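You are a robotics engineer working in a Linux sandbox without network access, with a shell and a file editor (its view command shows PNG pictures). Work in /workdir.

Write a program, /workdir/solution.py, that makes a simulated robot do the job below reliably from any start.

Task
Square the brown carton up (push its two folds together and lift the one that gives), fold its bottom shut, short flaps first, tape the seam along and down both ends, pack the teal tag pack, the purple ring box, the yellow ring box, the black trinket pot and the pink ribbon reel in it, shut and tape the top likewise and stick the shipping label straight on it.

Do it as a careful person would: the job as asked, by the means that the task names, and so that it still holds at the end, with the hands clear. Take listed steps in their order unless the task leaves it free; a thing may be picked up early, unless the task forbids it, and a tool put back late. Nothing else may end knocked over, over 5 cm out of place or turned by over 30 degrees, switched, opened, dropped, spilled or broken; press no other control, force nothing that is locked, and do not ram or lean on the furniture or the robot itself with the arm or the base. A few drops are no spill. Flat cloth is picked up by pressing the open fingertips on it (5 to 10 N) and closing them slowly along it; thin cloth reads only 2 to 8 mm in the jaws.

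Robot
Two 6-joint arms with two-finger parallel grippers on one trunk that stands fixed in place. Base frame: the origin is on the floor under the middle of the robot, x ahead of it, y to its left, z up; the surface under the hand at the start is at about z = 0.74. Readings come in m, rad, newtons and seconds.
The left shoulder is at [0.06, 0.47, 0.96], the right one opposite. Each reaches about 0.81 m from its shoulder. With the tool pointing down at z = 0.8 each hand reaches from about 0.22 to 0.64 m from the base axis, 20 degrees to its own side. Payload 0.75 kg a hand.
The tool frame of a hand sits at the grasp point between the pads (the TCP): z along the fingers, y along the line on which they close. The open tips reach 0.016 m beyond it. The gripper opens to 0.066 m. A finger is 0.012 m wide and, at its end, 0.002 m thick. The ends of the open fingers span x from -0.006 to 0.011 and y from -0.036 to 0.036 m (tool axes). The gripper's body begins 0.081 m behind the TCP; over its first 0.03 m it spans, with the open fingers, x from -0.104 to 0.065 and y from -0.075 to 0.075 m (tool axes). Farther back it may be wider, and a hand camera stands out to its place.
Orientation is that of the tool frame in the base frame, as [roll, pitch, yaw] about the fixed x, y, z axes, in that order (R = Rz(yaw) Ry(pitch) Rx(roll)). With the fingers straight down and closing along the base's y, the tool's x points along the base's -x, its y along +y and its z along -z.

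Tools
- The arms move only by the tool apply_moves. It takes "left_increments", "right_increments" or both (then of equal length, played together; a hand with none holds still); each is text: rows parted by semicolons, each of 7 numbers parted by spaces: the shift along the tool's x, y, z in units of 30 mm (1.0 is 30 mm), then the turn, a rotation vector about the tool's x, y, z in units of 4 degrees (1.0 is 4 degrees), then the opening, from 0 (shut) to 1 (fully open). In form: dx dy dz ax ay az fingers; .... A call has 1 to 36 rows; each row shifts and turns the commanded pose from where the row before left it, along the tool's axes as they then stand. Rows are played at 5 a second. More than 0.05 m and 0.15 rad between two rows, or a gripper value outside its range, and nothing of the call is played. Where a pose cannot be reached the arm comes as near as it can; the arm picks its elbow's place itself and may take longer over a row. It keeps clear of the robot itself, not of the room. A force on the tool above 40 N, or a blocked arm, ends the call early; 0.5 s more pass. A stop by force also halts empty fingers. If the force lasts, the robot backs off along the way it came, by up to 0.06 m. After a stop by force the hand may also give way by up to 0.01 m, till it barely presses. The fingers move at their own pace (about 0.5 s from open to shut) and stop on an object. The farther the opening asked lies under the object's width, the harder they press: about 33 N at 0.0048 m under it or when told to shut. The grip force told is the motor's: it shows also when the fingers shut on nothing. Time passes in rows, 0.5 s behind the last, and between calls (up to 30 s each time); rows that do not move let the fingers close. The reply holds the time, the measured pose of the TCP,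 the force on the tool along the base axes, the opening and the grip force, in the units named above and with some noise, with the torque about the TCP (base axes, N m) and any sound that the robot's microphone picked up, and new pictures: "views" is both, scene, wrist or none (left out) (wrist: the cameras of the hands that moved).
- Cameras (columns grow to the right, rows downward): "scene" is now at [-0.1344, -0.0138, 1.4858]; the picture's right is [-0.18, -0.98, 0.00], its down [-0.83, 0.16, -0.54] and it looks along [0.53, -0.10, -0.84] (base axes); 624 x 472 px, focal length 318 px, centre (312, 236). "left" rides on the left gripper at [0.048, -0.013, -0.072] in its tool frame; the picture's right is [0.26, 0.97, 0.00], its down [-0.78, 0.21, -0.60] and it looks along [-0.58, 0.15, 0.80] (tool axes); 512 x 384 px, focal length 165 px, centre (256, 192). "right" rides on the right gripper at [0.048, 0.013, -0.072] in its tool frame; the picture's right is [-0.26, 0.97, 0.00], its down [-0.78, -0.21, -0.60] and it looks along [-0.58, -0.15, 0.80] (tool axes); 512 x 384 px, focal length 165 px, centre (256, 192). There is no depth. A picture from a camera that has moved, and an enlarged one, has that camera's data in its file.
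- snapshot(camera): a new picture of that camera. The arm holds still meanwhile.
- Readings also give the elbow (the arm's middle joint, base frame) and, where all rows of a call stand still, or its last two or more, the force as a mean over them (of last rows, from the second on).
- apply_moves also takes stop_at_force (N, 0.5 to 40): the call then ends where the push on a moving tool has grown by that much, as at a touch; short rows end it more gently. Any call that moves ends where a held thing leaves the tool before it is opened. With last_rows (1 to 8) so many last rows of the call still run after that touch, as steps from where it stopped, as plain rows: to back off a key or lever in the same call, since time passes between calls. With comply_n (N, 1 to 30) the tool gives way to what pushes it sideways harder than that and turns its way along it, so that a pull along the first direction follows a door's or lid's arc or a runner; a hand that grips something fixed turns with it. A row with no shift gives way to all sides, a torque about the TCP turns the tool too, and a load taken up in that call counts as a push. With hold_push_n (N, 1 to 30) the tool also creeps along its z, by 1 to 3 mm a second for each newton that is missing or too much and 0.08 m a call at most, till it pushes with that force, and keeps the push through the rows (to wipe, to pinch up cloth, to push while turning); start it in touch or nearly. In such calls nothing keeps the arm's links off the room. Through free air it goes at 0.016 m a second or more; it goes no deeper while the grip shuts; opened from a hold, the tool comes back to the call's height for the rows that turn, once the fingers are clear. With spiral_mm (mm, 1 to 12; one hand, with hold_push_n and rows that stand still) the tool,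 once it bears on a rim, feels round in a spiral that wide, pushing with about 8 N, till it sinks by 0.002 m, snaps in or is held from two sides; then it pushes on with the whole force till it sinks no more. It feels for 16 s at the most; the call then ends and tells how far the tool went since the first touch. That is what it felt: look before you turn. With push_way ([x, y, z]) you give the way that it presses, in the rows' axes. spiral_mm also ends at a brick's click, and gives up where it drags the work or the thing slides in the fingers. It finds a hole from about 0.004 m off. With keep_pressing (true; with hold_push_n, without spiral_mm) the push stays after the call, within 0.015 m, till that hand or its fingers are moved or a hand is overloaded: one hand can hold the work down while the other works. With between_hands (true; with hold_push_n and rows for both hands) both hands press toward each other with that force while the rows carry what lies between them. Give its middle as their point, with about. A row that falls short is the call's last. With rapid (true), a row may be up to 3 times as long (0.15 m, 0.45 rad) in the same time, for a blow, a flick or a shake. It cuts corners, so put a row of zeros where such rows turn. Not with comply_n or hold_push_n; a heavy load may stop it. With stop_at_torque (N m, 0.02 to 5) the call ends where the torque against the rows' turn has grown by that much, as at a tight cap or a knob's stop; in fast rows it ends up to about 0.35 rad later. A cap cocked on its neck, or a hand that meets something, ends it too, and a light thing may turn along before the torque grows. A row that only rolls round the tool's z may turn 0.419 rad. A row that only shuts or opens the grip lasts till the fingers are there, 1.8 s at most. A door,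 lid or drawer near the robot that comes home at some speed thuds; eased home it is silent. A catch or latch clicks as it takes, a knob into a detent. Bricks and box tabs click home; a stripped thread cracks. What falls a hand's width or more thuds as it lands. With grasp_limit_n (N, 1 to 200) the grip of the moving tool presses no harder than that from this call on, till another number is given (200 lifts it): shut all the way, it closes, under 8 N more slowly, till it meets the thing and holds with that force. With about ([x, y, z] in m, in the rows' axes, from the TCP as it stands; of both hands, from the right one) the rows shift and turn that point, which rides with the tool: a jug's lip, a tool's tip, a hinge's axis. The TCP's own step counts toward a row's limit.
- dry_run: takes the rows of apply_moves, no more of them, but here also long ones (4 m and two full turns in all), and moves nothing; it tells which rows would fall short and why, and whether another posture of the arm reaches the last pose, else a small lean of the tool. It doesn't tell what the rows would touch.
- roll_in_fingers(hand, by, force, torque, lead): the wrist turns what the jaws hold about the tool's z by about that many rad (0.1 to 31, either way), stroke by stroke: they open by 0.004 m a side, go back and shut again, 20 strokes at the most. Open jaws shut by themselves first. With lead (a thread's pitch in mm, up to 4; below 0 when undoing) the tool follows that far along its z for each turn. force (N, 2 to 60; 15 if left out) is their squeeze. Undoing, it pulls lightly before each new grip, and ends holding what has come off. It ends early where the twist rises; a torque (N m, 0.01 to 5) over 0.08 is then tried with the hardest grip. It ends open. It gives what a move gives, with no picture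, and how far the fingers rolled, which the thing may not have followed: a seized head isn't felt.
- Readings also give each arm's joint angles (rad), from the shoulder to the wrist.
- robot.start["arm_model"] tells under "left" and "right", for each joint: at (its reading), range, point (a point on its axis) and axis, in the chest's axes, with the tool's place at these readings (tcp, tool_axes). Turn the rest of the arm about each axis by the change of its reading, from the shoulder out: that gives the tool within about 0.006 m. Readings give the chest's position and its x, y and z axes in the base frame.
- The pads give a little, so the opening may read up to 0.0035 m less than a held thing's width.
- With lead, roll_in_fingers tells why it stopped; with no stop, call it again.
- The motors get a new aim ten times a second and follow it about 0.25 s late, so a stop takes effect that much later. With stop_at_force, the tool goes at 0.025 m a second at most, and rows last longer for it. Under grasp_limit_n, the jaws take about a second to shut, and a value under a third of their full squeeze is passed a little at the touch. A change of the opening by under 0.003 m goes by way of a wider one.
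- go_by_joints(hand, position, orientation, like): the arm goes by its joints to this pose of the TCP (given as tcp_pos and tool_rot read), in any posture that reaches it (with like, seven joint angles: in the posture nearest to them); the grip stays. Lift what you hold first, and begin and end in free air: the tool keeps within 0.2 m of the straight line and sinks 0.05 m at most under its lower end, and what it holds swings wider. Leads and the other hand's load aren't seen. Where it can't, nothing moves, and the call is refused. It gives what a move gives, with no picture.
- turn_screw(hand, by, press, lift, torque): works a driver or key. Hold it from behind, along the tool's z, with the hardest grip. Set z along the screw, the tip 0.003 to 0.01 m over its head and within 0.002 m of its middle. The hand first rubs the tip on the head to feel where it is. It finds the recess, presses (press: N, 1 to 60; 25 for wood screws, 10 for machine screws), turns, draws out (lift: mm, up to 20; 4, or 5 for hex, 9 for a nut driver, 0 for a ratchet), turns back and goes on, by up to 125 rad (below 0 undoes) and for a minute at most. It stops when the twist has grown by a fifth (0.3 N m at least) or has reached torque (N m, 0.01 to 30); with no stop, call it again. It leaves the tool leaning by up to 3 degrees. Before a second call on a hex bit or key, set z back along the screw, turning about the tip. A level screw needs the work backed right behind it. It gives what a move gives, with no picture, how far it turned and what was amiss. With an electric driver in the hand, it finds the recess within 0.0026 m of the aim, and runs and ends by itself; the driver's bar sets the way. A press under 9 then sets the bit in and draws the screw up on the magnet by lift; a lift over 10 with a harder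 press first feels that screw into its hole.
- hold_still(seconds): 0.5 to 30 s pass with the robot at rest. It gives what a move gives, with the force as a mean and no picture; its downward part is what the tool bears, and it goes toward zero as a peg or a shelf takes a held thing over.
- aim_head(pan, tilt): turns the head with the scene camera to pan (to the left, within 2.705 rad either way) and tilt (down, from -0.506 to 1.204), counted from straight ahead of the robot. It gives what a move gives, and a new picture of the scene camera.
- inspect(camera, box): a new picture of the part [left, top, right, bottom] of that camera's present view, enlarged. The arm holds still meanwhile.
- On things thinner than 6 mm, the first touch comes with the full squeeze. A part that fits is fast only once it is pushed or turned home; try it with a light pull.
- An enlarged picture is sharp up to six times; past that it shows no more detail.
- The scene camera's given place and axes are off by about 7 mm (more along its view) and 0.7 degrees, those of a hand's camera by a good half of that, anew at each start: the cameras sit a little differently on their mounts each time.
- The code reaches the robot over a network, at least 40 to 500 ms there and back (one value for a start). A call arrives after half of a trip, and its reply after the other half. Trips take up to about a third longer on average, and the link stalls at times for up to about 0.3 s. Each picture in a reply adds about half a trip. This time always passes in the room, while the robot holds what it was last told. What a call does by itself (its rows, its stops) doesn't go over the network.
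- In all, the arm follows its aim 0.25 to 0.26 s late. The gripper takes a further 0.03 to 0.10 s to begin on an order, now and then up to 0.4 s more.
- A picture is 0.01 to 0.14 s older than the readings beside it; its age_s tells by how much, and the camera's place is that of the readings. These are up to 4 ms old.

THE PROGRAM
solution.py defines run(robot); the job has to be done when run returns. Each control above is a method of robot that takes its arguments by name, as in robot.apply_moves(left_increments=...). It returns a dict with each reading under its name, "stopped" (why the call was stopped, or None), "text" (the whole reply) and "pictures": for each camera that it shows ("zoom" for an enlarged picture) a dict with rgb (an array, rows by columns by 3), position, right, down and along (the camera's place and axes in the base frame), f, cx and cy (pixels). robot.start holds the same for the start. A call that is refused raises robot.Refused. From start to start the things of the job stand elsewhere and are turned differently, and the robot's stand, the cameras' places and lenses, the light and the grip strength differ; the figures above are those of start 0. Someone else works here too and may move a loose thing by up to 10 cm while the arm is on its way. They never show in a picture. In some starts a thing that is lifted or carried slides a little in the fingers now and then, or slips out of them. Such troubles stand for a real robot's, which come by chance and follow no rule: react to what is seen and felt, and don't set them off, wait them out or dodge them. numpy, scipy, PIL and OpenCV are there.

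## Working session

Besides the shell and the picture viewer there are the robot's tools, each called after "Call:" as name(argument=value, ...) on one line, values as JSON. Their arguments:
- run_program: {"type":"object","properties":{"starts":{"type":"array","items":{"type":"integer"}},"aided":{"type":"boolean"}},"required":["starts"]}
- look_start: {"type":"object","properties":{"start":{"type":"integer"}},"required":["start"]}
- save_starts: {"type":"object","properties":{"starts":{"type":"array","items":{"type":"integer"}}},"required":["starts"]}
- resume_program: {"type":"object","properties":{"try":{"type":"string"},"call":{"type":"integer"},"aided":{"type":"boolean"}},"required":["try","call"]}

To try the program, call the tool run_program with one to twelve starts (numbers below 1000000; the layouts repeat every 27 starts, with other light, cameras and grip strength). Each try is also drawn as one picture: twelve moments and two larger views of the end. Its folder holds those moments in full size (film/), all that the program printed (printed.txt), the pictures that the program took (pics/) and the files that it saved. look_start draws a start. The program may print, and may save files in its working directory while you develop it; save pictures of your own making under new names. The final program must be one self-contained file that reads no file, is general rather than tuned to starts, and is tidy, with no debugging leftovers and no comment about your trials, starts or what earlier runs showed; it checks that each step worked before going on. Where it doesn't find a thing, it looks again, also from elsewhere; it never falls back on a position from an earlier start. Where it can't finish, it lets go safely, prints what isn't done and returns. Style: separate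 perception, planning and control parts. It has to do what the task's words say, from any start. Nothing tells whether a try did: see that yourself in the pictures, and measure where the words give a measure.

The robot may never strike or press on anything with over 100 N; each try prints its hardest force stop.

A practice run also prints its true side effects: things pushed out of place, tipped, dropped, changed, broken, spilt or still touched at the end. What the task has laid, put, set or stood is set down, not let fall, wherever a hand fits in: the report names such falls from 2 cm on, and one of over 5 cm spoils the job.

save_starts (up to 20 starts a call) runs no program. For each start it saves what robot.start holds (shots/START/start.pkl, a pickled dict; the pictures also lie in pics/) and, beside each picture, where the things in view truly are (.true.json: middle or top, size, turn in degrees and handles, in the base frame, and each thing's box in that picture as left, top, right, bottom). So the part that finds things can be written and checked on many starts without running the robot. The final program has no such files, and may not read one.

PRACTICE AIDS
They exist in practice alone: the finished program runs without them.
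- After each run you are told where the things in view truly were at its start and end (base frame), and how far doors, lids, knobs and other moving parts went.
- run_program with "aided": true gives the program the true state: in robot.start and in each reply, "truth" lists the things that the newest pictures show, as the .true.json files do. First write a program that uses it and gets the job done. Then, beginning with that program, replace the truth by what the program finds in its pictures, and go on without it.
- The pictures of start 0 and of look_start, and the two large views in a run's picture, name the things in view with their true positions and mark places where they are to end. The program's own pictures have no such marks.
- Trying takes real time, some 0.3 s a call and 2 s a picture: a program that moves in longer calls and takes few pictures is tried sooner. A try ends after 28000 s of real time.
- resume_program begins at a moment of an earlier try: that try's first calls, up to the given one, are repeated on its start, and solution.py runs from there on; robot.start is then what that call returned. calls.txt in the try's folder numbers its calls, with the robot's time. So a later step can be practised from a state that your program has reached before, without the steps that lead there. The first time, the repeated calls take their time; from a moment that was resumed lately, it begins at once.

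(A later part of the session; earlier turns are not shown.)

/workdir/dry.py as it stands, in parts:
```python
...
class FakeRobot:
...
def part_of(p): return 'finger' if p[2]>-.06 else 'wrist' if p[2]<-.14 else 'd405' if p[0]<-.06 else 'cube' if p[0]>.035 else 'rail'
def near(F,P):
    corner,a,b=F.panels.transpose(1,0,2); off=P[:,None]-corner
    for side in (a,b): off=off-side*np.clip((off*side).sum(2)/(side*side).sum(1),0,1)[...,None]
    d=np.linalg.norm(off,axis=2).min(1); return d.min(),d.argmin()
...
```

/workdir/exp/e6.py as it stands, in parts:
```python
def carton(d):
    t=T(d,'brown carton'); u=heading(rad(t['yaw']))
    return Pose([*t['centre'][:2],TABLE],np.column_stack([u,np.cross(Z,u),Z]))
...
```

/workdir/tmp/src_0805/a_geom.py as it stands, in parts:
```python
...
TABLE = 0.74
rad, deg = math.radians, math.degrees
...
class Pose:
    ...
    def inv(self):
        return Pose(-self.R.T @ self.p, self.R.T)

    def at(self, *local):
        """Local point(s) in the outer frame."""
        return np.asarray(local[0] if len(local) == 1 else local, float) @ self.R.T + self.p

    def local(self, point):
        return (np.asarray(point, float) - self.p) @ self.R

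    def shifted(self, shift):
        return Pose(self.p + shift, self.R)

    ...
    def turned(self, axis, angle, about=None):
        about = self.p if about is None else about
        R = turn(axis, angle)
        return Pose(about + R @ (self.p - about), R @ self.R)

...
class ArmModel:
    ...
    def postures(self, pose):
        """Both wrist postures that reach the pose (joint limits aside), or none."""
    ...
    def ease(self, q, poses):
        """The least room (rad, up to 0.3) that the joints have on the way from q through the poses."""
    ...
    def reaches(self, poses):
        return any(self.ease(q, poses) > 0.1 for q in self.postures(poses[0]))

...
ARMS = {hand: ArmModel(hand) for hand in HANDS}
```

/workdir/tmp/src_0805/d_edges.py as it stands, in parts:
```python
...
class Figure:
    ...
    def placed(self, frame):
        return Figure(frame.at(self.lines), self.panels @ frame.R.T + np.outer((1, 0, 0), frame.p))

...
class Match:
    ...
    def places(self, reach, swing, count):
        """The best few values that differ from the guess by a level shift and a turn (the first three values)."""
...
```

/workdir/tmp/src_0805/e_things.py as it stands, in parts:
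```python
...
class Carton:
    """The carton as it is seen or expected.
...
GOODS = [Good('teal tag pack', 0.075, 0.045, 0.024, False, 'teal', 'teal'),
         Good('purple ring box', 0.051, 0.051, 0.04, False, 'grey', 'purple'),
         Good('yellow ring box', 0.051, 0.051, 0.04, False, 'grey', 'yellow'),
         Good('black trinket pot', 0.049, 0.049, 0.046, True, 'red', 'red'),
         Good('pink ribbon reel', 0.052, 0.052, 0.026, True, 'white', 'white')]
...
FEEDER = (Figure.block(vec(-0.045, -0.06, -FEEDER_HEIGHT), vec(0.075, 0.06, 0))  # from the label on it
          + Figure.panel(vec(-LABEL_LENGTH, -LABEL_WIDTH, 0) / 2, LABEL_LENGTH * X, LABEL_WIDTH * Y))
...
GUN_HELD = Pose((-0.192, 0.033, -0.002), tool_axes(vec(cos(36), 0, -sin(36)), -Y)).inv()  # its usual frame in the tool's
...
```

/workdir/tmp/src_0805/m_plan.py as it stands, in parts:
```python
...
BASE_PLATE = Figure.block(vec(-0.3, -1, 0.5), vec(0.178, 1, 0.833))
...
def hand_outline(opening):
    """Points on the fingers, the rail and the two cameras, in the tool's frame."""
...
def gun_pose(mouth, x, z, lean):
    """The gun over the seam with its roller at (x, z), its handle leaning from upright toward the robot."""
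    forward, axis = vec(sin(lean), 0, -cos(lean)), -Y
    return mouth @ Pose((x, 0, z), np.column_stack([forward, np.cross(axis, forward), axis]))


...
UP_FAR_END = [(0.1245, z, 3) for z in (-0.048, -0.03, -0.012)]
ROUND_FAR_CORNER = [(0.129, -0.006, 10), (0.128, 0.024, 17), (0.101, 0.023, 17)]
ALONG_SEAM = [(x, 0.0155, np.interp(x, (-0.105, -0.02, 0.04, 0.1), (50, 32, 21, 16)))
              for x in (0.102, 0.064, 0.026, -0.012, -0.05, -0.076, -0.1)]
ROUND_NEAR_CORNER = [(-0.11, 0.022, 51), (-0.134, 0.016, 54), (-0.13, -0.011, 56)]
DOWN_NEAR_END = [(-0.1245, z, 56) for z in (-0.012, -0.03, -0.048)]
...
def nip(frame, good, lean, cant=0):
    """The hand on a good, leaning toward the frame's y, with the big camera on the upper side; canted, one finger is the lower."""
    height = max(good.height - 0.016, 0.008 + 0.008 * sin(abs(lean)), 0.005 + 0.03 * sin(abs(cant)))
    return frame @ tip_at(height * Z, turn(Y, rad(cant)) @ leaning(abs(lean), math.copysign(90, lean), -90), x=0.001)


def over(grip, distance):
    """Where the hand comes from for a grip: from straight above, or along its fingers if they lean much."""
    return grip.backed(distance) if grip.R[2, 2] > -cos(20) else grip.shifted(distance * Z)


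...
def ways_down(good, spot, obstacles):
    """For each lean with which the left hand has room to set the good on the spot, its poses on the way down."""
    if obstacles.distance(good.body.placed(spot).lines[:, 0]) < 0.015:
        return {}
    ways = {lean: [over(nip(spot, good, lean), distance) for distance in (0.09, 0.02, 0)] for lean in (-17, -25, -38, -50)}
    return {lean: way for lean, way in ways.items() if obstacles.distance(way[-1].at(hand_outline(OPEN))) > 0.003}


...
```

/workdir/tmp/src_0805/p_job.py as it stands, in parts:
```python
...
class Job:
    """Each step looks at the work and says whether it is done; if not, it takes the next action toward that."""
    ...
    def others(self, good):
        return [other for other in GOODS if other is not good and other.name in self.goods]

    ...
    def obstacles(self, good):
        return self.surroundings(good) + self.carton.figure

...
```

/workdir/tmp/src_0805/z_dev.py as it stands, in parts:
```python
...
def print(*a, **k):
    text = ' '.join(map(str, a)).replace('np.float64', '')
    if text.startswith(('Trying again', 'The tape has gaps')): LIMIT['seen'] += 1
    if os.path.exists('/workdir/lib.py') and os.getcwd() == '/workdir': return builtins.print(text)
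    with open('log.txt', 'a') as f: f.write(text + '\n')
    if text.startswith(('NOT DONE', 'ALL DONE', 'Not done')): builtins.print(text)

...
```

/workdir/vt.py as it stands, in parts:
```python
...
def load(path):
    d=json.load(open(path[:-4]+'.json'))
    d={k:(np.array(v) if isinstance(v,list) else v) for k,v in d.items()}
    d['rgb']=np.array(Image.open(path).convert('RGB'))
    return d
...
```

```bash
cd /workdir; ls runs/086_start22 | head -30; cat tmp/rep.py; sed -n 1,200p dry.py 2>/dev/null || ls tmp
```

```text
calls.txt
ck_0000.pkl
ck_0029.pkl
ck_0037.pkl
ck_0050.pkl
ck_0061.pkl
ck_0072.pkl
ck_0088.pkl
ck_0101.pkl
ck_0110.pkl
ck_0137.pkl
ck_0138.pkl
ck_0147.pkl
ck_0185gun.pkl
ck_0228edge.pkl
ck_0256.pkl
ck_0261.pkl
ck_0279.pkl
ck_0297.pkl
ck_0298.pkl
ck_0306.pkl
ck_0321.pkl
ck_0322.pkl
ck_0329.pkl
ck_0336.pkl
ck_0343.pkl
ck_0350.pkl
ck_0357end.pkl
film
film.png
import sys; sys.path.insert(0,'/workdir')
from dry import *
a=sys.argv[1:]; first,last=map(int,a[0].split('-')) if '-' in a[0] else (0,int(a[0])); report([EXTRA[int(x)]() if int(x) in EXTRA else int(x) for x in a[1:]],last=last,first=first)
"""offline kinematic run of the Job with stubbed eyes; prints the tightest clearances per action"""
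from lib import *
import json,glob,sys,inspect
def layout(s):
    T={}
    for f in glob.glob('/workdir/shots/%d/pics/*.true.json'%s):
        t=json.load(open(f)); t=t if isinstance(t,list) else t.get('things',t); T.update({o['name']:o for o in t})
    for f in glob.glob('/workdir/runs/066_start%d/truth.pkl'%s): T.update(pickle.load(open(f,'rb')))
    L={}; o=T['black work board']; L['board']=level(*o['centre'][:2],rad(o['yaw']))
    edge=min(L['board'].at(BOARD_HALF*(a,b,0))[1] for a in (-1,1) for b in (-1,1)); L['edge']=edge
    o=T['shipping label']; L['label']=level(*o['centre'][:2],rad(o['yaw']+90),.815)
    o=T.get('red tape gun'); L['gun']=level(*o['centre'][:2],rad(o['yaw']))@Pose(vec(.142,-.051,0)+HUB) if o else level(*{3:(.501,-.495),5:(.52,-.423),7:(.578,-.412),8:(.501,-.419),9:(.551,-.433),13:(.527,-.517)}.get(s,(.52,edge-.52)),0)
    yaw=rad(T['brown carton inside']['yaw']); c=vec(*T['brown carton']['centre']) if 'brown carton' in T else vec(*T['brown carton back wall']['centre'])-.15*heading(yaw)
    L['carton']=Carton('lying',*c[:2],yaw,2)
    L['goods']={g.name:level(*T[g.name]['centre'][:2],rad(T[g.name]['yaw']+90),.748) for g in GOODS}
    return L
CARDF=Figure(panels=[(vec(.61,-.4,.74),vec(.15,0,.26),.7*Y)])
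class FakeRobot:
    Refused=RuntimeError
    start={'left_joint angles':[0.916,0.349,0,1.272,0,1.541,0.915],'right_joint angles':[0.726,0.199,0,1.442,0,1.52,0.721],'left_gripper_width':.066,'right_gripper_width':.066,'left_ft_force':[0,0,0],'right_ft_force':[0,0,0],'time':0}
def outline(op):
    w=np.array([[a,b,z] for a in (-.03,.03) for b in (-.03,.03) for z in (-.15,-.19,-.23)]); return np.r_[hand_outline(op),w]
def part_of(p): return 'finger' if p[2]>-.06 else 'wrist' if p[2]<-.14 else 'd405' if p[0]<-.06 else 'cube' if p[0]>.035 else 'rail'
def near(F,P):
    corner,a,b=F.panels.transpose(1,0,2); off=P[:,None]-corner
    for side in (a,b): off=off-side*np.clip((off*side).sum(2)/(side*side).sum(1),0,1)[...,None]
    d=np.linalg.norm(off,axis=2).min(1); return d.min(),d.argmin()
def dry(L,last=99,first=0,limit=.012,verbose=False):
    g=globals(); job=Job(FakeRobot()); d=job.driver; W={}; clock=[0]
    job.board,job.places,job.label,job.gun,job.goods,job.carton=L['board'],Places(L['board']),L['label'],L['gun'],dict(L['goods']),L['carton']
    def rec(action,key,v,lim,info=''):
        if v<lim and v<W.get((action,key),(9,))[0]: W[action,key]=(v,info)
    def play(paths,free=(),**o):
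        st=[f for f in inspect.stack(0) if f.filename.endswith('p_job.py') or f.filename.endswith('n_gun.py')]; names=[f.function for f in st]
        action='/'.join(n for n in names[::-1] if n not in ('persist','<lambda>','seal','square_up','pack','turn_over','open_top','close','roll','press','lay','fly','<genexpr>','shape'))+':%s'%job.carton.stance[:4]
        gliding=inspect.stack(0)[1].function in ('glide','swing'); n=max(map(len,paths.values())); clock[0]+=.2*n+1
        held=[f.frame.f_locals.get('good') for f in st if f.function in ('take','move_good','put_in')]
        obs={'goods':sum([x.body.placed(job.goods[x.name]) for x in GOODS if x.name in job.goods and x not in held],Figure.block(vec(5,5,5),vec(6,6,6))),'feeder':FEEDER.placed(job.label),'card':Figure(panels=[(vec(.62,L['gun'].p[1]+.09,.74),vec(.15,0,.26),.42*Y)]),'plate':BASE_PLATE}
        if job.roller is None and not set(names)&{'take_gun','put_gun_back'}: obs['gun']=GUN.figure.placed(job.gun)
        if gliding: obs['carton']=job.carton.figure
        for k in range(n):
            for h,p in paths.items():
                a=d.arms[h]; a.posture,a.opening,a.push=p[min(k,len(p)-1)]; a.read_joints=a.posture.copy(); a.width=.022 if job.roller is not None or 'take_gun' in names else a.opening
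            O={h:outline(a.opening) for h,a in d.arms.items()}; P={h:a.aim.at(O[h]) for h,a in d.arms.items()}
            for h in paths:
                q=d.arms[h].posture; M=ARMS[h]
                rec(action,h[0]+' joint',M.margin(q),.08,np.degrees(q).round()); rec(action,h[0]+' span',.606-np.linalg.norm(M.links(q)[1]-M.shoulder),.012)
                if not gliding: rec(action,h[0]+' q4',abs(q[4]),.2)
                for nme,F in obs.items():
                    v,i=near(F,P[h]); rec(action,h[0]+' '+nme,v,limit,part_of(O[h][i])+' line%d'%st[0].lineno)
                m=O[h][:,2]<-.06; rec(action,h[0]+' table',P[h][m,2].min()-TABLE,limit)
                if h=='right' and job.roller is not None:
                    G=GUN_FIGURE.placed(d.right.aim@job.roller.hold); pts=G.points(G.stations(.015))
                    for nme,F in obs.items(): rec(action,'GUN '+nme,near(F,pts)[0],limit,'line%d k%d/%d %s'%(st[0].lineno,k,n,pts[near(F,pts)[1]].round(3)))
            if job.roller is not None:
                G=GUN_FIGURE.placed(d.right.aim@job.roller.hold); pts=G.points(G.stations(.015))
                rec(action,'GUN left',spatial.distance.cdist(pts,P['left']).min(),2*limit,'line%d'%st[0].lineno)
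            rec(action,'hands',spatial.distance.cdist(P['left'],P['right']).min(),limit,'line%d'%st[0].lineno)
        d.heard='heard: rip, snap' if 'lay' in names else ''
        if not gliding:
            F=job.carton.figure; pts=F.points(F.stations(.015))
            for nme in ('goods','feeder','card','gun'):
                if nme in obs and 'shape' not in names: rec(action,'CARTON '+nme,near(obs[nme],pts)[0],limit)
    def swing(h,q): rec('swing '+h,'q4',0,1,np.degrees(q).round()); a=d.arms[h]; play({h:[(a.posture+(q-a.posture)*s,a.opening,0*Z) for s in np.linspace(0,1,6)]})
    d.play=play; d.swing=swing; d.call=lambda *a,**k:None
    job.snap=job.mark=job.show=job.told=job.check_pinch=job.check_grip=lambda *a,**k:None
    job.eyes.zoom=job.eyes.look=job.eyes.refit=lambda *a,**k:None
    def fc(p,gs,*a): clock[0]+=4; return gs[0],1.
    import lib; Roller.told_roll=lambda *a:None
    ns=Job.seal.__globals__; ns.update(find_carton=fc,carton_now=lambda p,c:c,tape_share=lambda *a:1,gun_in_hand=lambda p,t:(GUN_HELD,1.),print=lambda *a,**k:(verbose or str(a[0]).startswith(('Try','With','  pin','  touch'))) and sys.stdout.write(' '.join(map(str,a))+'\n'))
    def tf(s,p,c,r,floor=None):
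        if s is not LABEL: return (job.gun if s is GUN else job.goods[s.name]),1.
        if np.linalg.norm(c-job.label.p)<.02: return job.label,float(d.left.opening>0)
        return job.carton.mouth@LABEL_SPOT,float(job.pressed)
    Thing.find=tf; Good.is_at=lambda *a:True
    for a in d.arms.values(): a.posture=a.read_joints=PARKED*MIRROR[a.hand]
    if first>=6: job.carton=Carton('upright',0,0,0,90,-55,-30,-55,-35).at(job.places.packing)
    if first>=11: job.goods={}
    if first>=12: job.carton=Carton('upright',0,0,0,90,90,90,90,90).at(job.places.closing['upright'])
    for name,step,rounds in job.steps()[max(2,first):last+1]:
        if not job.persist(step,min(rounds,9)): print('NOT DONE',name); break
    return W,clock[0],job
def report(starts,**k):
    A={}
    for s in starts:
        L=layout(s) if isinstance(s,int) else s; s=L.get('name',s); W,t,_=dry(L,**k); print(s,'edge %.3f t %.0f'%(L['edge'],t))
        for key,(v,i) in W.items(): A.setdefault(key,[]).append((v,s,i))
    for key,l in A.items():
        l.sort(key=lambda x:x[0]); print(*key,'%.3f'%l[0][0],l[0][2],'starts',[x[1] for x in l])
def moved(L,dy,dx=0,name=None):
    L=dict(L); v=vec(dx,dy,0); L['board']=L['board'].shifted(v); L['goods']={k:f.shifted(v) for k,f in L['goods'].items()}; L['edge']+=dy; L['gun']=L['gun'].shifted(dy*Y); L['label']=L['label'].shifted(dy*Y); L['carton']=L['carton'].but(y=L['carton'].y+dy); L['name']=name; return L
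EXTRA={}
```

```bash
cd /workdir; cat lib.py | head -40; ./py <<'EOF'
from dry import *
j=ck('086_start22/ck_0357')
print(j.label, deg(j.label.yaw), j.board, deg(j.board.yaw))
good=GOODS[0]; frame=j.goods[good.name]
obst={'feeder':FEEDER.placed(j.label),'others':sum((o.body.placed(j.goods[o.name]) for o in j.others(good)),BASE_PLATE),'carton':j.carton.figure}
O=hand_outline(good.opening)
for lean in (0,-10,-17,-25,-38,-50,17,25):
  for angle in good.turns:
    for cant in (0,7,-7,13,-13,20,-20):
        grip=nip(frame.turned(Z,rad(angle)),good,lean or -.01,cant)
        poses=[over(grip,x) for x in (.09,.06,.04,.02,0)]
        e=max([ARMS['left'].ease(q,poses) for q in ARMS['left'].postures(poses[0])],default=-1)
        P=np.concatenate([p.at(O) for p in poses])
        if e>0: print(lean,angle,cant,'ease %.2f'%e,{k:(round(near(F,P)[0]*1000),part_of(O[near(F,P)[1]%len(O)])) for k,F in obst.items()})
EOF
for s in 21 22; do python3 - <<EOF
import json,glob
for f in glob.glob('/workdir/shots/$s/pics/*scene*.true.json'):
    t=json.load(open(f)); t=t if isinstance(t,list) else t.get('things',t)
    for o in t:
        if any(k in o['name'] for k in ('label','teal','feeder','board')): print($s,{k:o[k] for k in o if k in ('name','centre','size','yaw')})
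EOF
done
```

```text
import glob as _g
for _f in sorted(_g.glob('/workdir/src/*.py')): exec(compile(open(_f).read(),_f,'exec'))
21 {'name': 'teal tag pack', 'centre': [0.54, 0.162, 0.76], 'size': [0.075, 0.045, 0.024], 'yaw': -90.0}
21 {'name': 'shipping label', 'centre': [0.638, 0.165, 0.815], 'size': [0.076, 0.114, 0.0], 'yaw': -86.0}
21 {'name': 'black work board', 'centre': [0.454, 0.162, 0.744], 'size': [0.2, 0.25, 0.008], 'yaw': -90.0}
22 {'name': 'teal tag pack', 'centre': [0.54, 0.112, 0.76], 'size': [0.075, 0.045, 0.024], 'yaw': -90.0}
22 {'name': 'shipping label', 'centre': [0.636, 0.115, 0.815], 'size': [0.076, 0.114, 0.0], 'yaw': -95.0}Traceback (most recent call last):
  File "/workdir/tmp/_py16011.py", line 4, in <module>
    j=ck('086_start22/ck_0357')
  File "/workdir/tmp/_py16011.py", line 2, in ck
    def ck(p): return unplain(pickle.load(open('/workdir/runs/'+p+'.pkl','rb')))
                                          ~~~~^^^^^^^^^^^^^^^^^^^^^^^^^^^^^^^^
FileNotFoundError: [Errno 2] No such file or directory: '/workdir/runs/086_start22/ck_0357.pkl'
```

```bash
cd /workdir; ls runs/086_start22/film runs/086_start22/pics | head -40; ls runs/086_start22/*.jpg | tail -5
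```

```text
runs/086_start22/film:
00_0s.png
01_21s.png
02_74s.png
03_105s.png
04_135s.png
05_178s.png
06_255s.png
07_328s.png
08_416s.png
09_519s.png
10_724s.png
11_850s.png

runs/086_start22/pics:
000_left.json
000_left.png
000_right.json
000_right.png
000_scene.json
000_scene.png
001_scene.json
001_scene.png
004_left.json
004_left.png
005_right.json
005_right.png
009_left.json
009_left.png
010_right.json
010_right.png
014_left.json
014_left.png
015_right.json
015_right.png
019_left.json
019_left.png
020_right.json
020_right.png
023_left.json
runs/086_start22/v0352_102.jpg
runs/086_start22/v0353_103.jpg
runs/086_start22/v0354_104.jpg
runs/086_start22/v0355_105.jpg
runs/086_start22/v0356_106.jpg
```

```bash
cd /workdir; cat > tmp/t22.py <<'EOF'
from dry import *
import types
j=Job(FakeRobot()); vars(j).update(ck('086_start22/ck_0357end')['job'])
print(j.label, deg(j.label.yaw), j.board, deg(j.board.yaw))
good=GOODS[0]; frame=j.goods[good.name]
obst={'feeder':FEEDER.placed(j.label),'others':sum((o.body.placed(j.goods[o.name]) for o in j.others(good)),BASE_PLATE),'carton':j.carton.figure}
O=hand_outline(good.opening)
for lean in (0,-10,-17,-25,-38,-50,17,25):
  for angle in good.turns:
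    for cant in (0,7,-7,13,-13,20,-20):
        grip=nip(frame.turned(Z,rad(angle)),good,lean or -.01,cant)
        poses=[over(grip,x) for x in (.09,.06,.04,.02,0)]
        e=max([ARMS['left'].ease(q,poses) for q in ARMS['left'].postures(poses[0])],default=-1)
        P=np.concatenate([p.at(O) for p in poses])
        if e>0: print(lean,angle,cant,'ease %.2f'%e,{k:(round(near(F,P)[0]*1000),part_of(O[near(F,P)[1]%len(O)])) for k,F in obst.items()})
EOF
./py < tmp/t22.py; ls runs/086_start22/pics | tail -12
```

```text
[0.631 0.116 0.815] pointing [0. 0. 1.] -5.344907051568006 [0.448 0.113 0.74 ] pointing [0. 0. 1.] -90.09780668572819
0 0 -7 ease 0.13 {'feeder': (4, 'finger'), 'others': (17, 'finger'), 'carton': (127, 'd405')}
0 0 -13 ease 0.21 {'feeder': (3, 'finger'), 'others': (13, 'finger'), 'carton': (125, 'd405')}
0 0 -20 ease 0.28 {'feeder': (6, 'finger'), 'others': (8, 'finger'), 'carton': (124, 'd405')}
0 180 7 ease 0.14 {'feeder': (4, 'finger'), 'others': (16, 'finger'), 'carton': (186, 'cube')}
0 180 13 ease 0.22 {'feeder': (3, 'finger'), 'others': (12, 'finger'), 'carton': (185, 'cube')}
0 180 20 ease 0.28 {'feeder': (6, 'finger'), 'others': (7, 'finger'), 'carton': (184, 'cube')}
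-10 0 0 ease 0.14 {'feeder': (0, 'finger'), 'others': (18, 'finger'), 'carton': (152, 'd405')}
-10 0 -7 ease 0.23 {'feeder': (0, 'finger'), 'others': (11, 'finger'), 'carton': (148, 'd405')}
-10 0 -13 ease 0.29 {'feeder': (3, 'finger'), 'others': (6, 'finger'), 'carton': (145, 'd405')}
-10 0 -20 ease 0.30 {'feeder': (8, 'finger'), 'others': (2, 'finger'), 'carton': (144, 'd405')}
-10 180 13 ease 0.09 {'feeder': (1, 'finger'), 'others': (17, 'finger'), 'carton': (166, 'cube')}
-10 180 20 ease 0.18 {'feeder': (6, 'finger'), 'others': (13, 'finger'), 'carton': (158, 'cube')}
-17 0 0 ease 0.19 {'feeder': (0, 'finger'), 'others': (15, 'finger'), 'carton': (169, 'd405')}
-17 0 7 ease 0.08 {'feeder': (0, 'finger'), 'others': (21, 'finger'), 'carton': (174, 'd405')}
-17 0 -7 ease 0.27 {'feeder': (0, 'finger'), 'others': (7, 'finger'), 'carton': (165, 'd405')}
-17 0 -13 ease 0.30 {'feeder': (2, 'finger'), 'others': (1, 'finger'), 'carton': (162, 'd405')}
-17 0 -20 ease 0.30 {'feeder': (9, 'finger'), 'others': (4, 'finger'), 'carton': (161, 'd405')}
-17 180 20 ease 0.07 {'feeder': (7, 'finger'), 'others': (10, 'finger'), 'carton': (136, 'cube')}
-25 0 0 ease 0.23 {'feeder': (0, 'finger'), 'others': (11, 'finger'), 'carton': (190, 'd405')}
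-25 0 7 ease 0.14 {'feeder': (0, 'finger'), 'others': (18, 'finger'), 'carton': (195, 'd405')}
-25 0 -7 ease 0.30 {'feeder': (3, 'finger'), 'others': (3, 'finger'), 'carton': (186, 'd405')}
-25 0 13 ease 0.04 {'feeder': (0, 'finger'), 'others': (23, 'finger'), 'carton': (201, 'd405')}
-25 0 -13 ease 0.30 {'feeder': (2, 'finger'), 'others': (0, 'finger'), 'carton': (184, 'd405')}
-25 0 -20 ease 0.30 {'feeder': (7, 'finger'), 'others': (3, 'finger'), 'carton': (183, 'd405')}
-38 0 0 ease 0.25 {'feeder': (0, 'finger'), 'others': (8, 'finger'), 'carton': (226, 'd405')}
-38 0 7 ease 0.18 {'feeder': (0, 'finger'), 'others': (13, 'finger'), 'carton': (231, 'd405')}
-38 0 -7 ease 0.30 {'feeder': (2, 'finger'), 'others': (4, 'finger'), 'carton': (223, 'd405')}
-38 0 13 ease 0.11 {'feeder': (0, 'finger'), 'others': (18, 'finger'), 'carton': (236, 'd405')}
-38 0 -13 ease 0.30 {'feeder': (3, 'finger'), 'others': (2, 'finger'), 'carton': (220, 'd405')}
-38 0 20 ease 0.02 {'feeder': (0, 'finger'), 'others': (24, 'finger'), 'carton': (244, 'd405')}
-38 0 -20 ease 0.30 {'feeder': (8, 'finger'), 'others': (0, 'finger'), 'carton': (219, 'd405')}
-50 0 0 ease 0.22 {'feeder': (1, 'finger'), 'others': (9, 'finger'), 'carton': (260, 'd405')}
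-50 0 7 ease 0.17 {'feeder': (0, 'finger'), 'others': (12, 'finger'), 'carton': (261, 'finger')}
-50 0 -7 ease 0.27 {'feeder': (2, 'finger'), 'others': (4, 'finger'), 'carton': (256, 'd405')}
-50 0 13 ease 0.12 {'feeder': (0, 'finger'), 'others': (15, 'finger'), 'carton': (260, 'finger')}
-50 0 -13 ease 0.29 {'feeder': (4, 'finger'), 'others': (1, 'finger'), 'carton': (254, 'd405')}
-50 0 20 ease 0.06 {'feeder': (0, 'finger'), 'others': (19, 'finger'), 'carton': (259, 'finger')}
-50 0 -20 ease 0.30 {'feeder': (6, 'finger'), 'others': (1, 'finger'), 'carton': (253, 'd405')}
17 0 -20 ease 0.07 {'feeder': (7, 'finger'), 'others': (10, 'finger'), 'carton': (136, 'cube')}
17 180 0 ease 0.19 {'feeder': (0, 'finger'), 'others': (15, 'finger'), 'carton': (169, 'd405')}
17 180 7 ease 0.27 {'feeder': (0, 'finger'), 'others': (7, 'finger'), 'carton': (165, 'd405')}
17 180 -7 ease 0.08 {'feeder': (0, 'finger'), 'others': (21, 'finger'), 'carton': (174, 'd405')}
17 180 13 ease 0.30 {'feeder': (2, 'finger'), 'others': (1, 'finger'), 'carton': (162, 'd405')}
17 180 20 ease 0.30 {'feeder': (9, 'finger'), 'others': (4, 'finger'), 'carton': (161, 'd405')}
25 180 0 ease 0.23 {'feeder': (0, 'finger'), 'others': (11, 'finger'), 'carton': (190, 'd405')}
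25 180 7 ease 0.30 {'feeder': (3, 'finger'), 'others': (3, 'finger'), 'carton': (186, 'd405')}
25 180 -7 ease 0.14 {'feeder': (0, 'finger'), 'others': (18, 'finger'), 'carton': (195, 'd405')}
25 180 13 ease 0.30 {'feeder': (2, 'finger'), 'others': (0, 'finger'), 'carton': (184, 'd405')}
25 180 -13 ease 0.04 {'feeder': (0, 'finger'), 'others': (23, 'finger'), 'carton': (201, 'd405')}
25 180 20 ease 0.30 {'feeder': (7, 'finger'), 'others': (3, 'finger'), 'carton': (183, 'd405')}
398_zoom.json
398_zoom.png
399_zoom.json
399_zoom.png
400_zoom.json
400_zoom.png
401_zoom.json
401_zoom.png
402_zoom.json
402_zoom.png
403_zoom.json
403_zoom.png
```

```bash
cd /workdir; cat > tmp/t22.py <<'EOF'
from dry import *
j=Job(FakeRobot()); vars(j).update(ck('086_start22/ck_0357end')['job'])
good=GOODS[0]; frame=j.goods[good.name]
obst={'feeder':FEEDER.placed(j.label),'others':sum((o.body.placed(j.goods[o.name]) for o in j.others(good)),BASE_PLATE),'carton':j.carton.figure}
O=hand_outline(good.opening)
print({k:ARMS['left'].reaches(w) for k,w in ways_down(good,j.places.relays[0],j.obstacles(good)).items()},{k:ARMS['left'].reaches(w) for k,w in ways_down(good,j.places.relays[1],j.obstacles(good)).items()})
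for lean in (-25,-38,-50,-58):
  for along in (0.012,0.018,0.024):
    for cant in (0,-4,-7,-13):
        grip=nip(frame.shifted(along*Y),good,lean or -.01,cant)
        poses=[over(grip,x) for x in (.09,.06,.04,.02,0)]
        e=max([ARMS['left'].ease(q,poses) for q in ARMS['left'].postures(poses[0])],default=-1)
        P=np.concatenate([p.at(O) for p in poses])
        if e>0: print(lean,along,cant,'ease %.2f'%e,{k:(round(near(F,P)[0]*1000),part_of(O[near(F,P)[1]%len(O)]),j.label.local(P[near(F,P)[1]]).round(3)) for k,F in obst.items() if k!='carton'}, 'table %.3f'%(P[:,2].min()-TABLE))
EOF
./py < tmp/t22.py
```

```text
{-17: True, -25: True} {-17: True, -25: True}
-25 0.012 0 ease 0.25 {'feeder': (0, 'finger', array([-0.045,  0.059, -0.006])), 'others': (11, 'finger', array([-0.147,  0.036, -0.021]))} table 0.016
-25 0.012 -4 ease 0.29 {'feeder': (1, 'finger', array([-0.058,  0.008, -0.001])), 'others': (7, 'finger', array([-0.154,  0.042, -0.017]))} table 0.014
-25 0.012 -7 ease 0.30 {'feeder': (4, 'finger', array([-0.052,  0.028,  0.004])), 'others': (5, 'finger', array([-0.156,  0.042, -0.02 ]))} table 0.013
-25 0.012 -13 ease 0.30 {'feeder': (3, 'finger', array([-0.06 ,  0.023, -0.001])), 'others': (1, 'finger', array([-0.159,  0.042, -0.026]))} table 0.010
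-25 0.018 0 ease 0.26 {'feeder': (1, 'finger', array([-0.046,  0.034, -0.002])), 'others': (12, 'finger', array([-0.148,  0.042, -0.021]))} table 0.016
-25 0.018 -4 ease 0.30 {'feeder': (1, 'finger', array([-0.05 ,  0.034,  0.001])), 'others': (9, 'finger', array([-0.155,  0.048, -0.017]))} table 0.014
-25 0.018 -7 ease 0.30 {'feeder': (4, 'finger', array([-0.053,  0.034,  0.004])), 'others': (7, 'finger', array([-0.157,  0.048, -0.02 ]))} table 0.013
-25 0.018 -13 ease 0.30 {'feeder': (3, 'finger', array([-0.06 ,  0.029, -0.001])), 'others': (4, 'finger', array([-0.16 ,  0.048, -0.026]))} table 0.010
-25 0.024 0 ease 0.27 {'feeder': (1, 'finger', array([-0.048,  0.015, -0.001])), 'others': (14, 'finger', array([-0.148,  0.048, -0.021]))} table 0.016
-25 0.024 -4 ease 0.30 {'feeder': (2, 'finger', array([-0.052,  0.015,  0.002])), 'others': (11, 'finger', array([-0.15 ,  0.027, -0.015]))} table 0.014
-25 0.024 -7 ease 0.30 {'feeder': (4, 'finger', array([-0.053,  0.04 ,  0.004])), 'others': (7, 'finger', array([-0.152,  0.027, -0.017]))} table 0.013
-25 0.024 -13 ease 0.30 {'feeder': (4, 'finger', array([-0.061,  0.035, -0.001])), 'others': (3, 'finger', array([-0.155,  0.026, -0.023]))} table 0.010
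-38 0.012 0 ease 0.27 {'feeder': (0, 'finger', array([-0.044,  0.046,  0.   ])), 'others': (12, 'finger', array([-0.152,  0.051, -0.024]))} table 0.017
-38 0.012 -4 ease 0.30 {'feeder': (2, 'finger', array([-0.059,  0.02 , -0.001])), 'others': (10, 'finger', array([-0.149,  0.025, -0.019]))} table 0.014
-38 0.012 -7 ease 0.30 {'feeder': (2, 'finger', array([-0.053,  0.039, -0.002])), 'others': (7, 'finger', array([-0.155,  0.03 , -0.014]))} table 0.013
-38 0.012 -13 ease 0.30 {'feeder': (3, 'finger', array([-0.058,  0.039,  0.003])), 'others': (1, 'finger', array([-0.159,  0.03 , -0.02 ]))} table 0.010
-38 0.018 0 ease 0.27 {'feeder': (0, 'finger', array([-0.044,  0.052,  0.   ])), 'others': (13, 'finger', array([-0.147,  0.031, -0.015]))} table 0.017
-38 0.018 -4 ease 0.30 {'feeder': (2, 'finger', array([-0.052,  0.021,  0.002])), 'others': (9, 'finger', array([-0.149,  0.03 , -0.019]))} table 0.014
-38 0.018 -7 ease 0.30 {'feeder': (5, 'finger', array([-0.055,  0.021,  0.005])), 'others': (7, 'finger', array([-0.151,  0.03 , -0.021]))} table 0.013
-38 0.018 -13 ease 0.30 {'feeder': (6, 'finger', array([-0.062,  0.016, -0.001])), 'others': (1, 'finger', array([-0.16 ,  0.036, -0.02 ]))} table 0.010
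-38 0.024 0 ease 0.28 {'feeder': (0, 'finger', array([-0.045,  0.058,  0.   ])), 'others': (13, 'finger', array([-0.147,  0.037, -0.015]))} table 0.017
-38 0.024 -4 ease 0.30 {'feeder': (2, 'finger', array([-0.053,  0.027,  0.002])), 'others': (9, 'finger', array([-0.15 ,  0.036, -0.019]))} table 0.014
-38 0.024 -7 ease 0.30 {'feeder': (5, 'finger', array([-0.056,  0.027,  0.005])), 'others': (7, 'finger', array([-0.152,  0.036, -0.021]))} table 0.013
-38 0.024 -13 ease 0.30 {'feeder': (6, 'finger', array([-0.063,  0.022, -0.001])), 'others': (1, 'finger', array([-0.16 ,  0.042, -0.02 ]))} table 0.010
-50 0.012 0 ease 0.24 {'feeder': (0, 'finger', array([-0.045,  0.056, -0.008])), 'others': (10, 'finger', array([-0.151,  0.039, -0.015]))} table 0.017
-50 0.012 -4 ease 0.26 {'feeder': (0, 'finger', array([-0.052,  0.026,  0.   ])), 'others': (6, 'finger', array([-0.154,  0.039, -0.018]))} table 0.015
-50 0.012 -7 ease 0.28 {'feeder': (2, 'finger', array([-0.055,  0.026,  0.002])), 'others': (4, 'finger', array([-0.155,  0.039, -0.021]))} table 0.013
-50 0.012 -13 ease 0.30 {'feeder': (6, 'finger', array([-0.062,  0.019, -0.003])), 'others': (0, 'finger', array([-0.164,  0.046, -0.022]))} table 0.010
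-50 0.018 0 ease 0.24 {'feeder': (2, 'finger', array([-0.045,  0.062, -0.008])), 'others': (11, 'finger', array([-0.148,  0.038, -0.021]))} table 0.017
-50 0.018 -4 ease 0.27 {'feeder': (0, 'finger', array([-0.053,  0.032,  0.   ])), 'others': (8, 'finger', array([-0.154,  0.045, -0.018]))} table 0.015
-50 0.018 -7 ease 0.28 {'feeder': (2, 'finger', array([-0.056,  0.032,  0.002])), 'others': (6, 'finger', array([-0.156,  0.045, -0.021]))} table 0.013
-50 0.018 -13 ease 0.30 {'feeder': (6, 'finger', array([-0.063,  0.025, -0.003])), 'others': (3, 'finger', array([-0.159,  0.045, -0.027]))} table 0.010
-50 0.024 0 ease 0.25 {'feeder': (3, 'finger', array([-0.05 ,  0.038, -0.003])), 'others': (12, 'finger', array([-0.148,  0.044, -0.021]))} table 0.017
-50 0.024 -4 ease 0.27 {'feeder': (0, 'finger', array([-0.053,  0.038,  0.   ])), 'others': (10, 'finger', array([-0.155,  0.051, -0.018]))} table 0.015
-50 0.024 -7 ease 0.29 {'feeder': (2, 'finger', array([-0.056,  0.038,  0.002])), 'others': (9, 'finger', array([-0.156,  0.051, -0.021]))} table 0.013
-50 0.024 -13 ease 0.30 {'feeder': (7, 'finger', array([-0.063,  0.031, -0.003])), 'others': (6, 'finger', array([-0.157,  0.029, -0.015]))} table 0.010
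-58 0.012 0 ease 0.20 {'feeder': (2, 'finger', array([-0.045,  0.062, -0.015])), 'others': (10, 'finger', array([-0.151,  0.044, -0.02 ]))} table 0.017
-58 0.012 -4 ease 0.22 {'feeder': (3, 'finger', array([-0.053,  0.033, -0.003])), 'others': (8, 'finger', array([-0.154,  0.044, -0.024]))} table 0.015
-58 0.012 -7 ease 0.23 {'feeder': (1, 'finger', array([-0.055,  0.032, -0.001])), 'others': (6, 'finger', array([-0.155,  0.044, -0.027]))} table 0.013
-58 0.012 -13 ease 0.25 {'feeder': (5, 'finger', array([-0.061,  0.032,  0.004])), 'others': (4, 'finger', array([-0.157,  0.044, -0.033]))} table 0.010
-58 0.018 0 ease 0.20 {'feeder': (3, 'finger', array([-0.047,  0.046,  0.002])), 'others': (12, 'finger', array([-0.152,  0.05 , -0.02 ]))} table 0.017
-58 0.018 -4 ease 0.22 {'feeder': (3, 'finger', array([-0.053,  0.038, -0.003])), 'others': (10, 'finger', array([-0.154,  0.05 , -0.024]))} table 0.015
-58 0.018 -7 ease 0.23 {'feeder': (1, 'finger', array([-0.056,  0.038, -0.001])), 'others': (9, 'finger', array([-0.155,  0.05 , -0.027]))} table 0.013
-58 0.018 -13 ease 0.26 {'feeder': (6, 'finger', array([-0.061,  0.038,  0.004])), 'others': (3, 'finger', array([-0.156,  0.029, -0.018]))} table 0.010
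-58 0.024 0 ease 0.21 {'feeder': (3, 'finger', array([-0.048,  0.052,  0.002])), 'others': (14, 'finger', array([-0.148,  0.048, -0.026]))} table 0.017
-58 0.024 -4 ease 0.23 {'feeder': (7, 'finger', array([-0.054,  0.044, -0.003])), 'others': (12, 'finger', array([-0.15 ,  0.048, -0.029]))} table 0.015
-58 0.024 -7 ease 0.24 {'feeder': (6, 'finger', array([-0.056,  0.044, -0.001])), 'others': (10, 'finger', array([-0.148,  0.029, -0.02 ]))} table 0.013
-58 0.024 -13 ease 0.26 {'feeder': (8, 'finger', array([-0.063,  0.037, -0.005])), 'others': (3, 'finger', array([-0.156,  0.035, -0.018]))} table 0.010
```

View /workdir/runs/086_start22/film/11_850s.png

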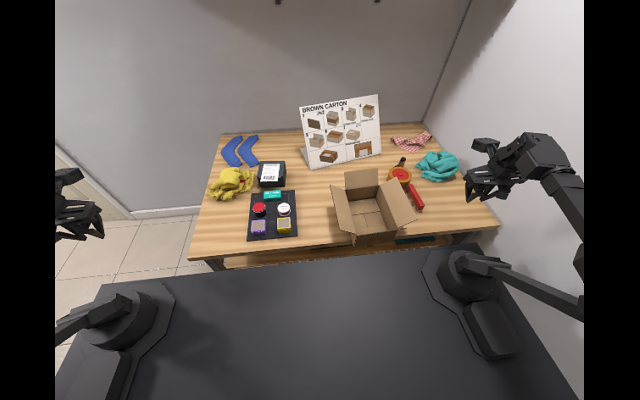

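```bash
cd /workdir; R=1 W=170 ./lg 86 16 'gun$' | head; ./py <<'EOF'
from dry import *
M=ARMS['right']
course=[(0.145,.025,20),(.14,-.02,12),(.138,-.044,5),(.128,-.048,3),*UP_FAR_END,*ROUND_FAR_CORNER,*ALONG_SEAM,*ROUND_NEAR_CORNER,*DOWN_NEAR_END,(-.165,-.02,52)]
def room(c):
    ps=[gun_pose(c.mouth,*s)@GUN_HELD.inv() for s in course]
    span=[np.linalg.norm(p.p-M.HAND*p.R[:,2]-M.shoulder) for p in ps]
    e=max([M.ease(q,ps) for q in M.postures(ps[0])],default=-1)
    return round((.6059-max(span))*1000), course[int(np.argmax(span))][:3], round(e,2)
print(room(Carton('upended',.375,-.059,rad(-2))), room(Carton('upended',.379,-.088,rad(-5))))
for st,x in (('upended',.365),('upright',.385)):
  for dx,dy,yaw in ((0,0,0),(0,0,8),(0,0,-8),(.025,0,0),(0,.025,0),(.018,.018,0),(.018,.018,8),(.018,.018,-8),(-.025,0,8),(-.025,0,-8),(0,-.06,8),(0,-.06,-8),(-.04,-.06,0),(.04,-.06,0)):
    print(st,dx,dy,yaw,room(Carton(st,x+dx,-.1+dy,rad(yaw))))
EOF
grep -h -A1 "straddled" runs/08[26]_start*/log.txt | grep SEE | awk '{print $2,$3,$4,$5}' | sort | tr '\n' ';'
```

```text
== step 3 call 189 t 452 gun
   roll [138 -44] l5 f[0. 0.] e[-4  2  0] true[-6  5  0] l4 give[0 0 0] trim[ 2 -1  0] a33 q0.66 w21.6 
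   roll [128 -48] l3 f[0. 0.] e[ 1  1 -1] true[-1  5 -1] l2 give[0 0 0] trim[ 1 -1  2] a33 q0.66 w21.6 
   roll [125 -48] l3 f[-5.5  0. ] e[ 5 -1 -9] true[ 1 -1 -9] l2 give[ 7  0 -2] trim[ 2 -1  7] a33 q0.63 w21.7 
   roll [125 -48] l3 f[-5.5  0. ] e[ 4 -1 -2] true[ 2  0 -2] l4 give[ 9  0 -2] trim[ 2 -1  8] a33 q0.63 w21.8 
   roll [125 -30] l3 f[-6.  0.] e[5 1 5] true[3 4 4] l5 give[12  0 -3] trim[ 2 -1  4] a33 q0.65 w21.8 rip
Trying again, as the right hand cannot reach [ 0.517 -0.067  1.082] pointing [ 0.06  0.55 -0.84].
Withdrawing again, as the right hand cannot reach [ 0.527 -0.068  1.074] pointing [ 0.06  0.55 -0.84].
Withdrawing again, as the right hand cannot reach [ 0.525 -0.068  1.075] pointing [ 0.06  0.55 -0.84].
Withdrawing again, as the right hand cannot reach [ 0.525 -0.068  1.075] pointing [ 0.06  0.55 -0.84].
(-2, (0.1245, -0.012, 3), -1.0) (16, (0.1245, -0.012, 3), (0.16))
upended 0 0 0 (19, (0.1245, -0.012, 3), (0.2))
upended 0 0 8 (-1, (0.1245, -0.012, 3), -1.0)
upended 0 0 -8 (40, (0.1245, -0.012, 3), 0.3)
upended 0.025 0 0 (0, (0.1245, -0.012, 3), -1.0)
upended 0 0.025 0 (7, (0.1245, -0.012, 3), (0.01))
upended 0.018 0.018 0 (-3, (0.1245, -0.012, 3), -1.0)
upended 0.018 0.018 8 (-23, (0.1245, -0.012, 3), -1.0)
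upended 0.018 0.018 -8 (18, (0.1245, -0.012, 3), (0.19))
upended -0.025 0 8 (17, (0.1245, -0.012, 3), (0.18))
upended -0.025 0 -8 (58, (0.1245, -0.012, 3), 0.3)
upended 0 -0.06 8 (23, (0.1245, -0.012, 3), (0.26))
upended 0 -0.06 -8 (62, (0.1245, -0.012, 3), 0.3)
upended -0.04 -0.06 0 (73, (0.1245, -0.012, 3), 0.3)
upended 0.04 -0.06 0 (10, (0.1245, -0.012, 3), (0.07))
upright 0 0 0 (34, (0.1245, -0.012, 3), 0.3)
upright 0 0 8 (13, (0.1245, -0.012, 3), (0.11))
upright 0 0 -8 (56, (0.1245, -0.012, 3), 0.3)
upright 0.025 0 0 (14, (0.1245, -0.012, 3), (0.13))
upright 0 0.025 0 (23, (0.1245, -0.012, 3), (0.25))
upright 0.018 0.018 0 (11, (0.1245, -0.012, 3), (0.09))
upright 0.018 0.018 8 (-10, (0.1245, -0.012, 3), -1.0)
upright 0.018 0.018 -8 (34, (0.1245, -0.012, 3), 0.3)
upright -0.025 0 8 (33, (0.1245, -0.012, 3), 0.3)
upright -0.025 0 -8 (76, (0.1245, -0.012, 3), 0.3)
upright 0 -0.06 8 (38, (0.1245, -0.012, 3), (0.19))
upright 0 -0.06 -8 (79, (0.1245, -0.012, 3), 0.3)
upright -0.04 -0.06 0 (92, (0.1245, -0.012, 3), 0.3)
upright 0.04 -0.06 0 (24, (0.1245, -0.012, 3), (0.26))
upended 0.355 -0.082 -8;upended 0.355 -0.085 -8;upended 0.355 -0.095 -7;upended 0.357 -0.089 -8;upended 0.358 -0.091 -9;upended 0.359 -0.082 -8;upended 0.360 -0.084 -8;upended 0.361 -0.096 -0;upended 0.362 -0.095 -2;upended 0.363 -0.083 -7;upended 0.364 -0.089 -8;upended 0.364 -0.095 -6;upended 0.365 -0.098 -5;upended 0.365 -0.121 -9;upended 0.366 -0.109 -1;upended 0.367 -0.087 -6;upended 0.370 -0.128 -10;upended 0.371 -0.087 -6;upended 0.372 -0.089 -9;upended 0.372 -0.096 -6;upended 0.375 -0.059 -2;upended 0.379 -0.088 -5;upright 0.378 -0.108 -3;upright 0.379 -0.069 -5;upright 0.379 -0.137 -2;upright 0.380 -0.092 -2;upright 0.380 -0.093 -5;upright 0.381 -0.091 -2;upright 0.381 -0.093 -5;upright 0.381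 -0.094 -8;upright 0.381 -0.104 -2;upright 0.381 -0.104 -2;upright 0.382 -0.092 -3;upright 0.382 -0.093 -7;upright 0.382 -0.095 -3;upright 0.382 -0.095 -5;upright 0.382 -0.103 -2;upright 0.382 -0.104 -2;upright 0.382 -0.104 -2;upright 0.382 -0.104 -2;upright 0.382 -0.104 -2;upright 0.382 -0.105 -2;upright 0.383 -0.099 -5;upright 0.383 -0.137 -3;upright 0.385 -0.088 -4;upright 0.386 -0.097 -4;upright 0.386 -0.101 -3;upright 0.387 -0.107 -7;upright 0.388 -0.100 -6;upright 0.388 -0.112 -8;
```

```bash
cd /workdir; W=230 ./lg 86 15 '== step 12' | head -40; ls runs/086_start15/l0* | tail -12; ls runs/086_start15/film
```

```text
== step 12 call 612 t 1507 
  SEE upright 0.386 -0.099 -7 sh92 fl [85 95 88 95] q0.57 | err [ 3. -5.  2.] bw=93
  shipping [0.65  0.078 0.815] -1 q0.71 c0.26 err [ 7. -9.]
  shipping [ 0.687 -0.107  0.815] -5 q0.34 c0.13 err [  44. -194.]
  shipping [0.65  0.078 0.815] -1 q0.73 c0.15 err [ 7. -9.]
  shipping [0.65  0.078 0.815] -1 q0.74 c0.14 err [ 7. -9.]
  shipping [0.65  0.078 0.815] -1 q0.76 c0.13 err [ 7. -9.]
  [at label] l e[ 0.  0. -0.] F[-4.  3.  2.] w24.1 rw=87 rtf=90 ftf=90 fbf=90 btf=90
  [pinched] l e[-0. -1. -1.] F[ 3. -2. -3.] w0.1 rw=87 rtf=90 ftf=90 fbf=90 btf=90
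   {'name': 'shipping label', 'centre': [0.645, 0.087, 0.822], 'size': [0.076, 0.114, 0.0], 'yaw': -90.0, 'tilt': 0, 'foot_top_z': [0.815, 0.829]}
  shipping [0.675 0.057 0.815] -1 q0.55 c0.07 err [140. -31.]
  [hanging] l e[ 0. -1.  1.] F[-1.  4.  0.] w0.1 | r e[ 0. -0. -2.] F[-4. -4. -1.] w39.7 ftf=90 ltf=90 btf=90 rtf=90 lw=87 bw=93 rw=87 lbf=90
   {'name': 'shipping label', 'centre': [0.392, -0.069, 0.916], 'size': [0.076, 0.114, 0.0], 'yaw': -97.0, 'tilt': 34, 'foot_top_z': [0.887, 0.945]} L [ 0.3507 -0.0587  0.9453]
  [laid] l e[ 0. -1. -0.] F[-3.  3.  1.] w0.1 | r e[ 2.  2. -1.] F[-2. -3.  0.] w39.7 ltf=90 ftf=90 btf=90 lw=87 lbf=90 fbf=90 rtf=90 bw=93
   {'name': 'shipping label', 'centre': [0.388, -0.068, 0.849], 'size': [0.076, 0.114, 0.0], 'yaw': -96.0, 'tilt': 5, 'foot_top_z': [0.835, 0.863]} L [ 0.342  -0.0571  0.8618]
  [opened] l e[ 1.  0. -2.] F[-0.  1. -3.] w12.1 | r e[ 1. -1. -1.] F[ 2.  1. 14.] w39.6 ftf=90 rtf=90 ltf=90 btf=90 rw=87 lw=87 fbf=90 bw=93
   {'name': 'shipping label', 'centre': [0.388, -0.068, 0.848], 'size': [0.076, 0.114, 0.0], 'yaw': -96.0, 'tilt': 6, 'foot_top_z': [0.835, 0.862]} L [ 0.346  -0.056   0.8646]
  [withdrawn] l e[-0.  0. -0.] F[ 2. -4. -3.] w12.1 | r e[ 1. -1. -2.] F[ 1. -1. 14.] w39.6 ftf=90 btf=90 rw=87 ltf=90 fbf=90 bw=93 bbf=90 lw=87
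   {'name': 'shipping label', 'centre': [0.385, -0.068, 0.837], 'size': [0.076, 0.114, 0.0], 'yaw': -96.0, 'tilt': 6, 'foot_top_z': [0.835, 0.84]} L [ 0.2951 -0.0501  0.9262]
  [pressed] l e[-4. -2. -3.] F[1. 0. 1.] w12.1 | r e[ 0. -1. -1.] F[-0. -3.  9.] w19.5 ltf=90 ftf=90 btf=90 lw=87 lbf=90 fbf=90 bw=93 bbf=90
   {'name': 'shipping label', 'centre': [0.385, -0.068, 0.838], 'size': [0.076, 0.114, 0.0], 'yaw': -96.0, 'tilt': 6, 'foot_top_z': [0.835, 0.841]} L [0.2208 0.5068 1.0305]
  [pressed] l e[-4. -2. -3.] F[ 1. -1. -0.] w12.1 | r e[ 1.  0. -1.] F[ 0. -1. 10.] w53.4 ftf=90 btf=90 fbf=90 ltf=90 bw=93 bbf=90 lbf=90 lw=87
   {'name': 'shipping label', 'centre': [0.385, -0.068, 0.838], 'size': [0.076, 0.114, 0.0], 'yaw': -96.0, 'tilt': 6, 'foot_top_z': [0.835, 0.841]} L [0.2203 0.5066 1.0302]
== step 12 call 690 t 1626 
  SEE upright 0.388 -0.100 -7 sh92 fl [100  98  89  74] q0.59 | err [ 5. -5.  2.] bw=93
  shipping [ 0.387 -0.073  0.837] -7 q0.77 c0.25 err [ 2. -5.]
The label lies 0 degrees askew, 5 mm from its spot.
== step 13 call 694 t 1626 
ALL DONE
== step 14 call 694 t 1626 end
runs/086_start15/l0647_left.pic
runs/086_start15/l0648_right.pic
runs/086_start15/l0649.pkl
runs/086_start15/l0649_scene.pic
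runs/086_start15/l0668_left.pic
runs/086_start15/l0669_right.pic
runs/086_start15/l0670.pkl
runs/086_start15/l0670_scene.pic
runs/086_start15/l0686_left.pic
runs/086_start15/l0687_right.pic
runs/086_start15/l0688.pkl
runs/086_start15/l0688_scene.pic
00_0s.png
01_32s.png
02_103s.png
03_161s.png
04_245s.png
05_389s.png
06_554s.png
07_851s.png
08_997s.png
09_1165s.png
10_1434s.png
11_1634s.png
```

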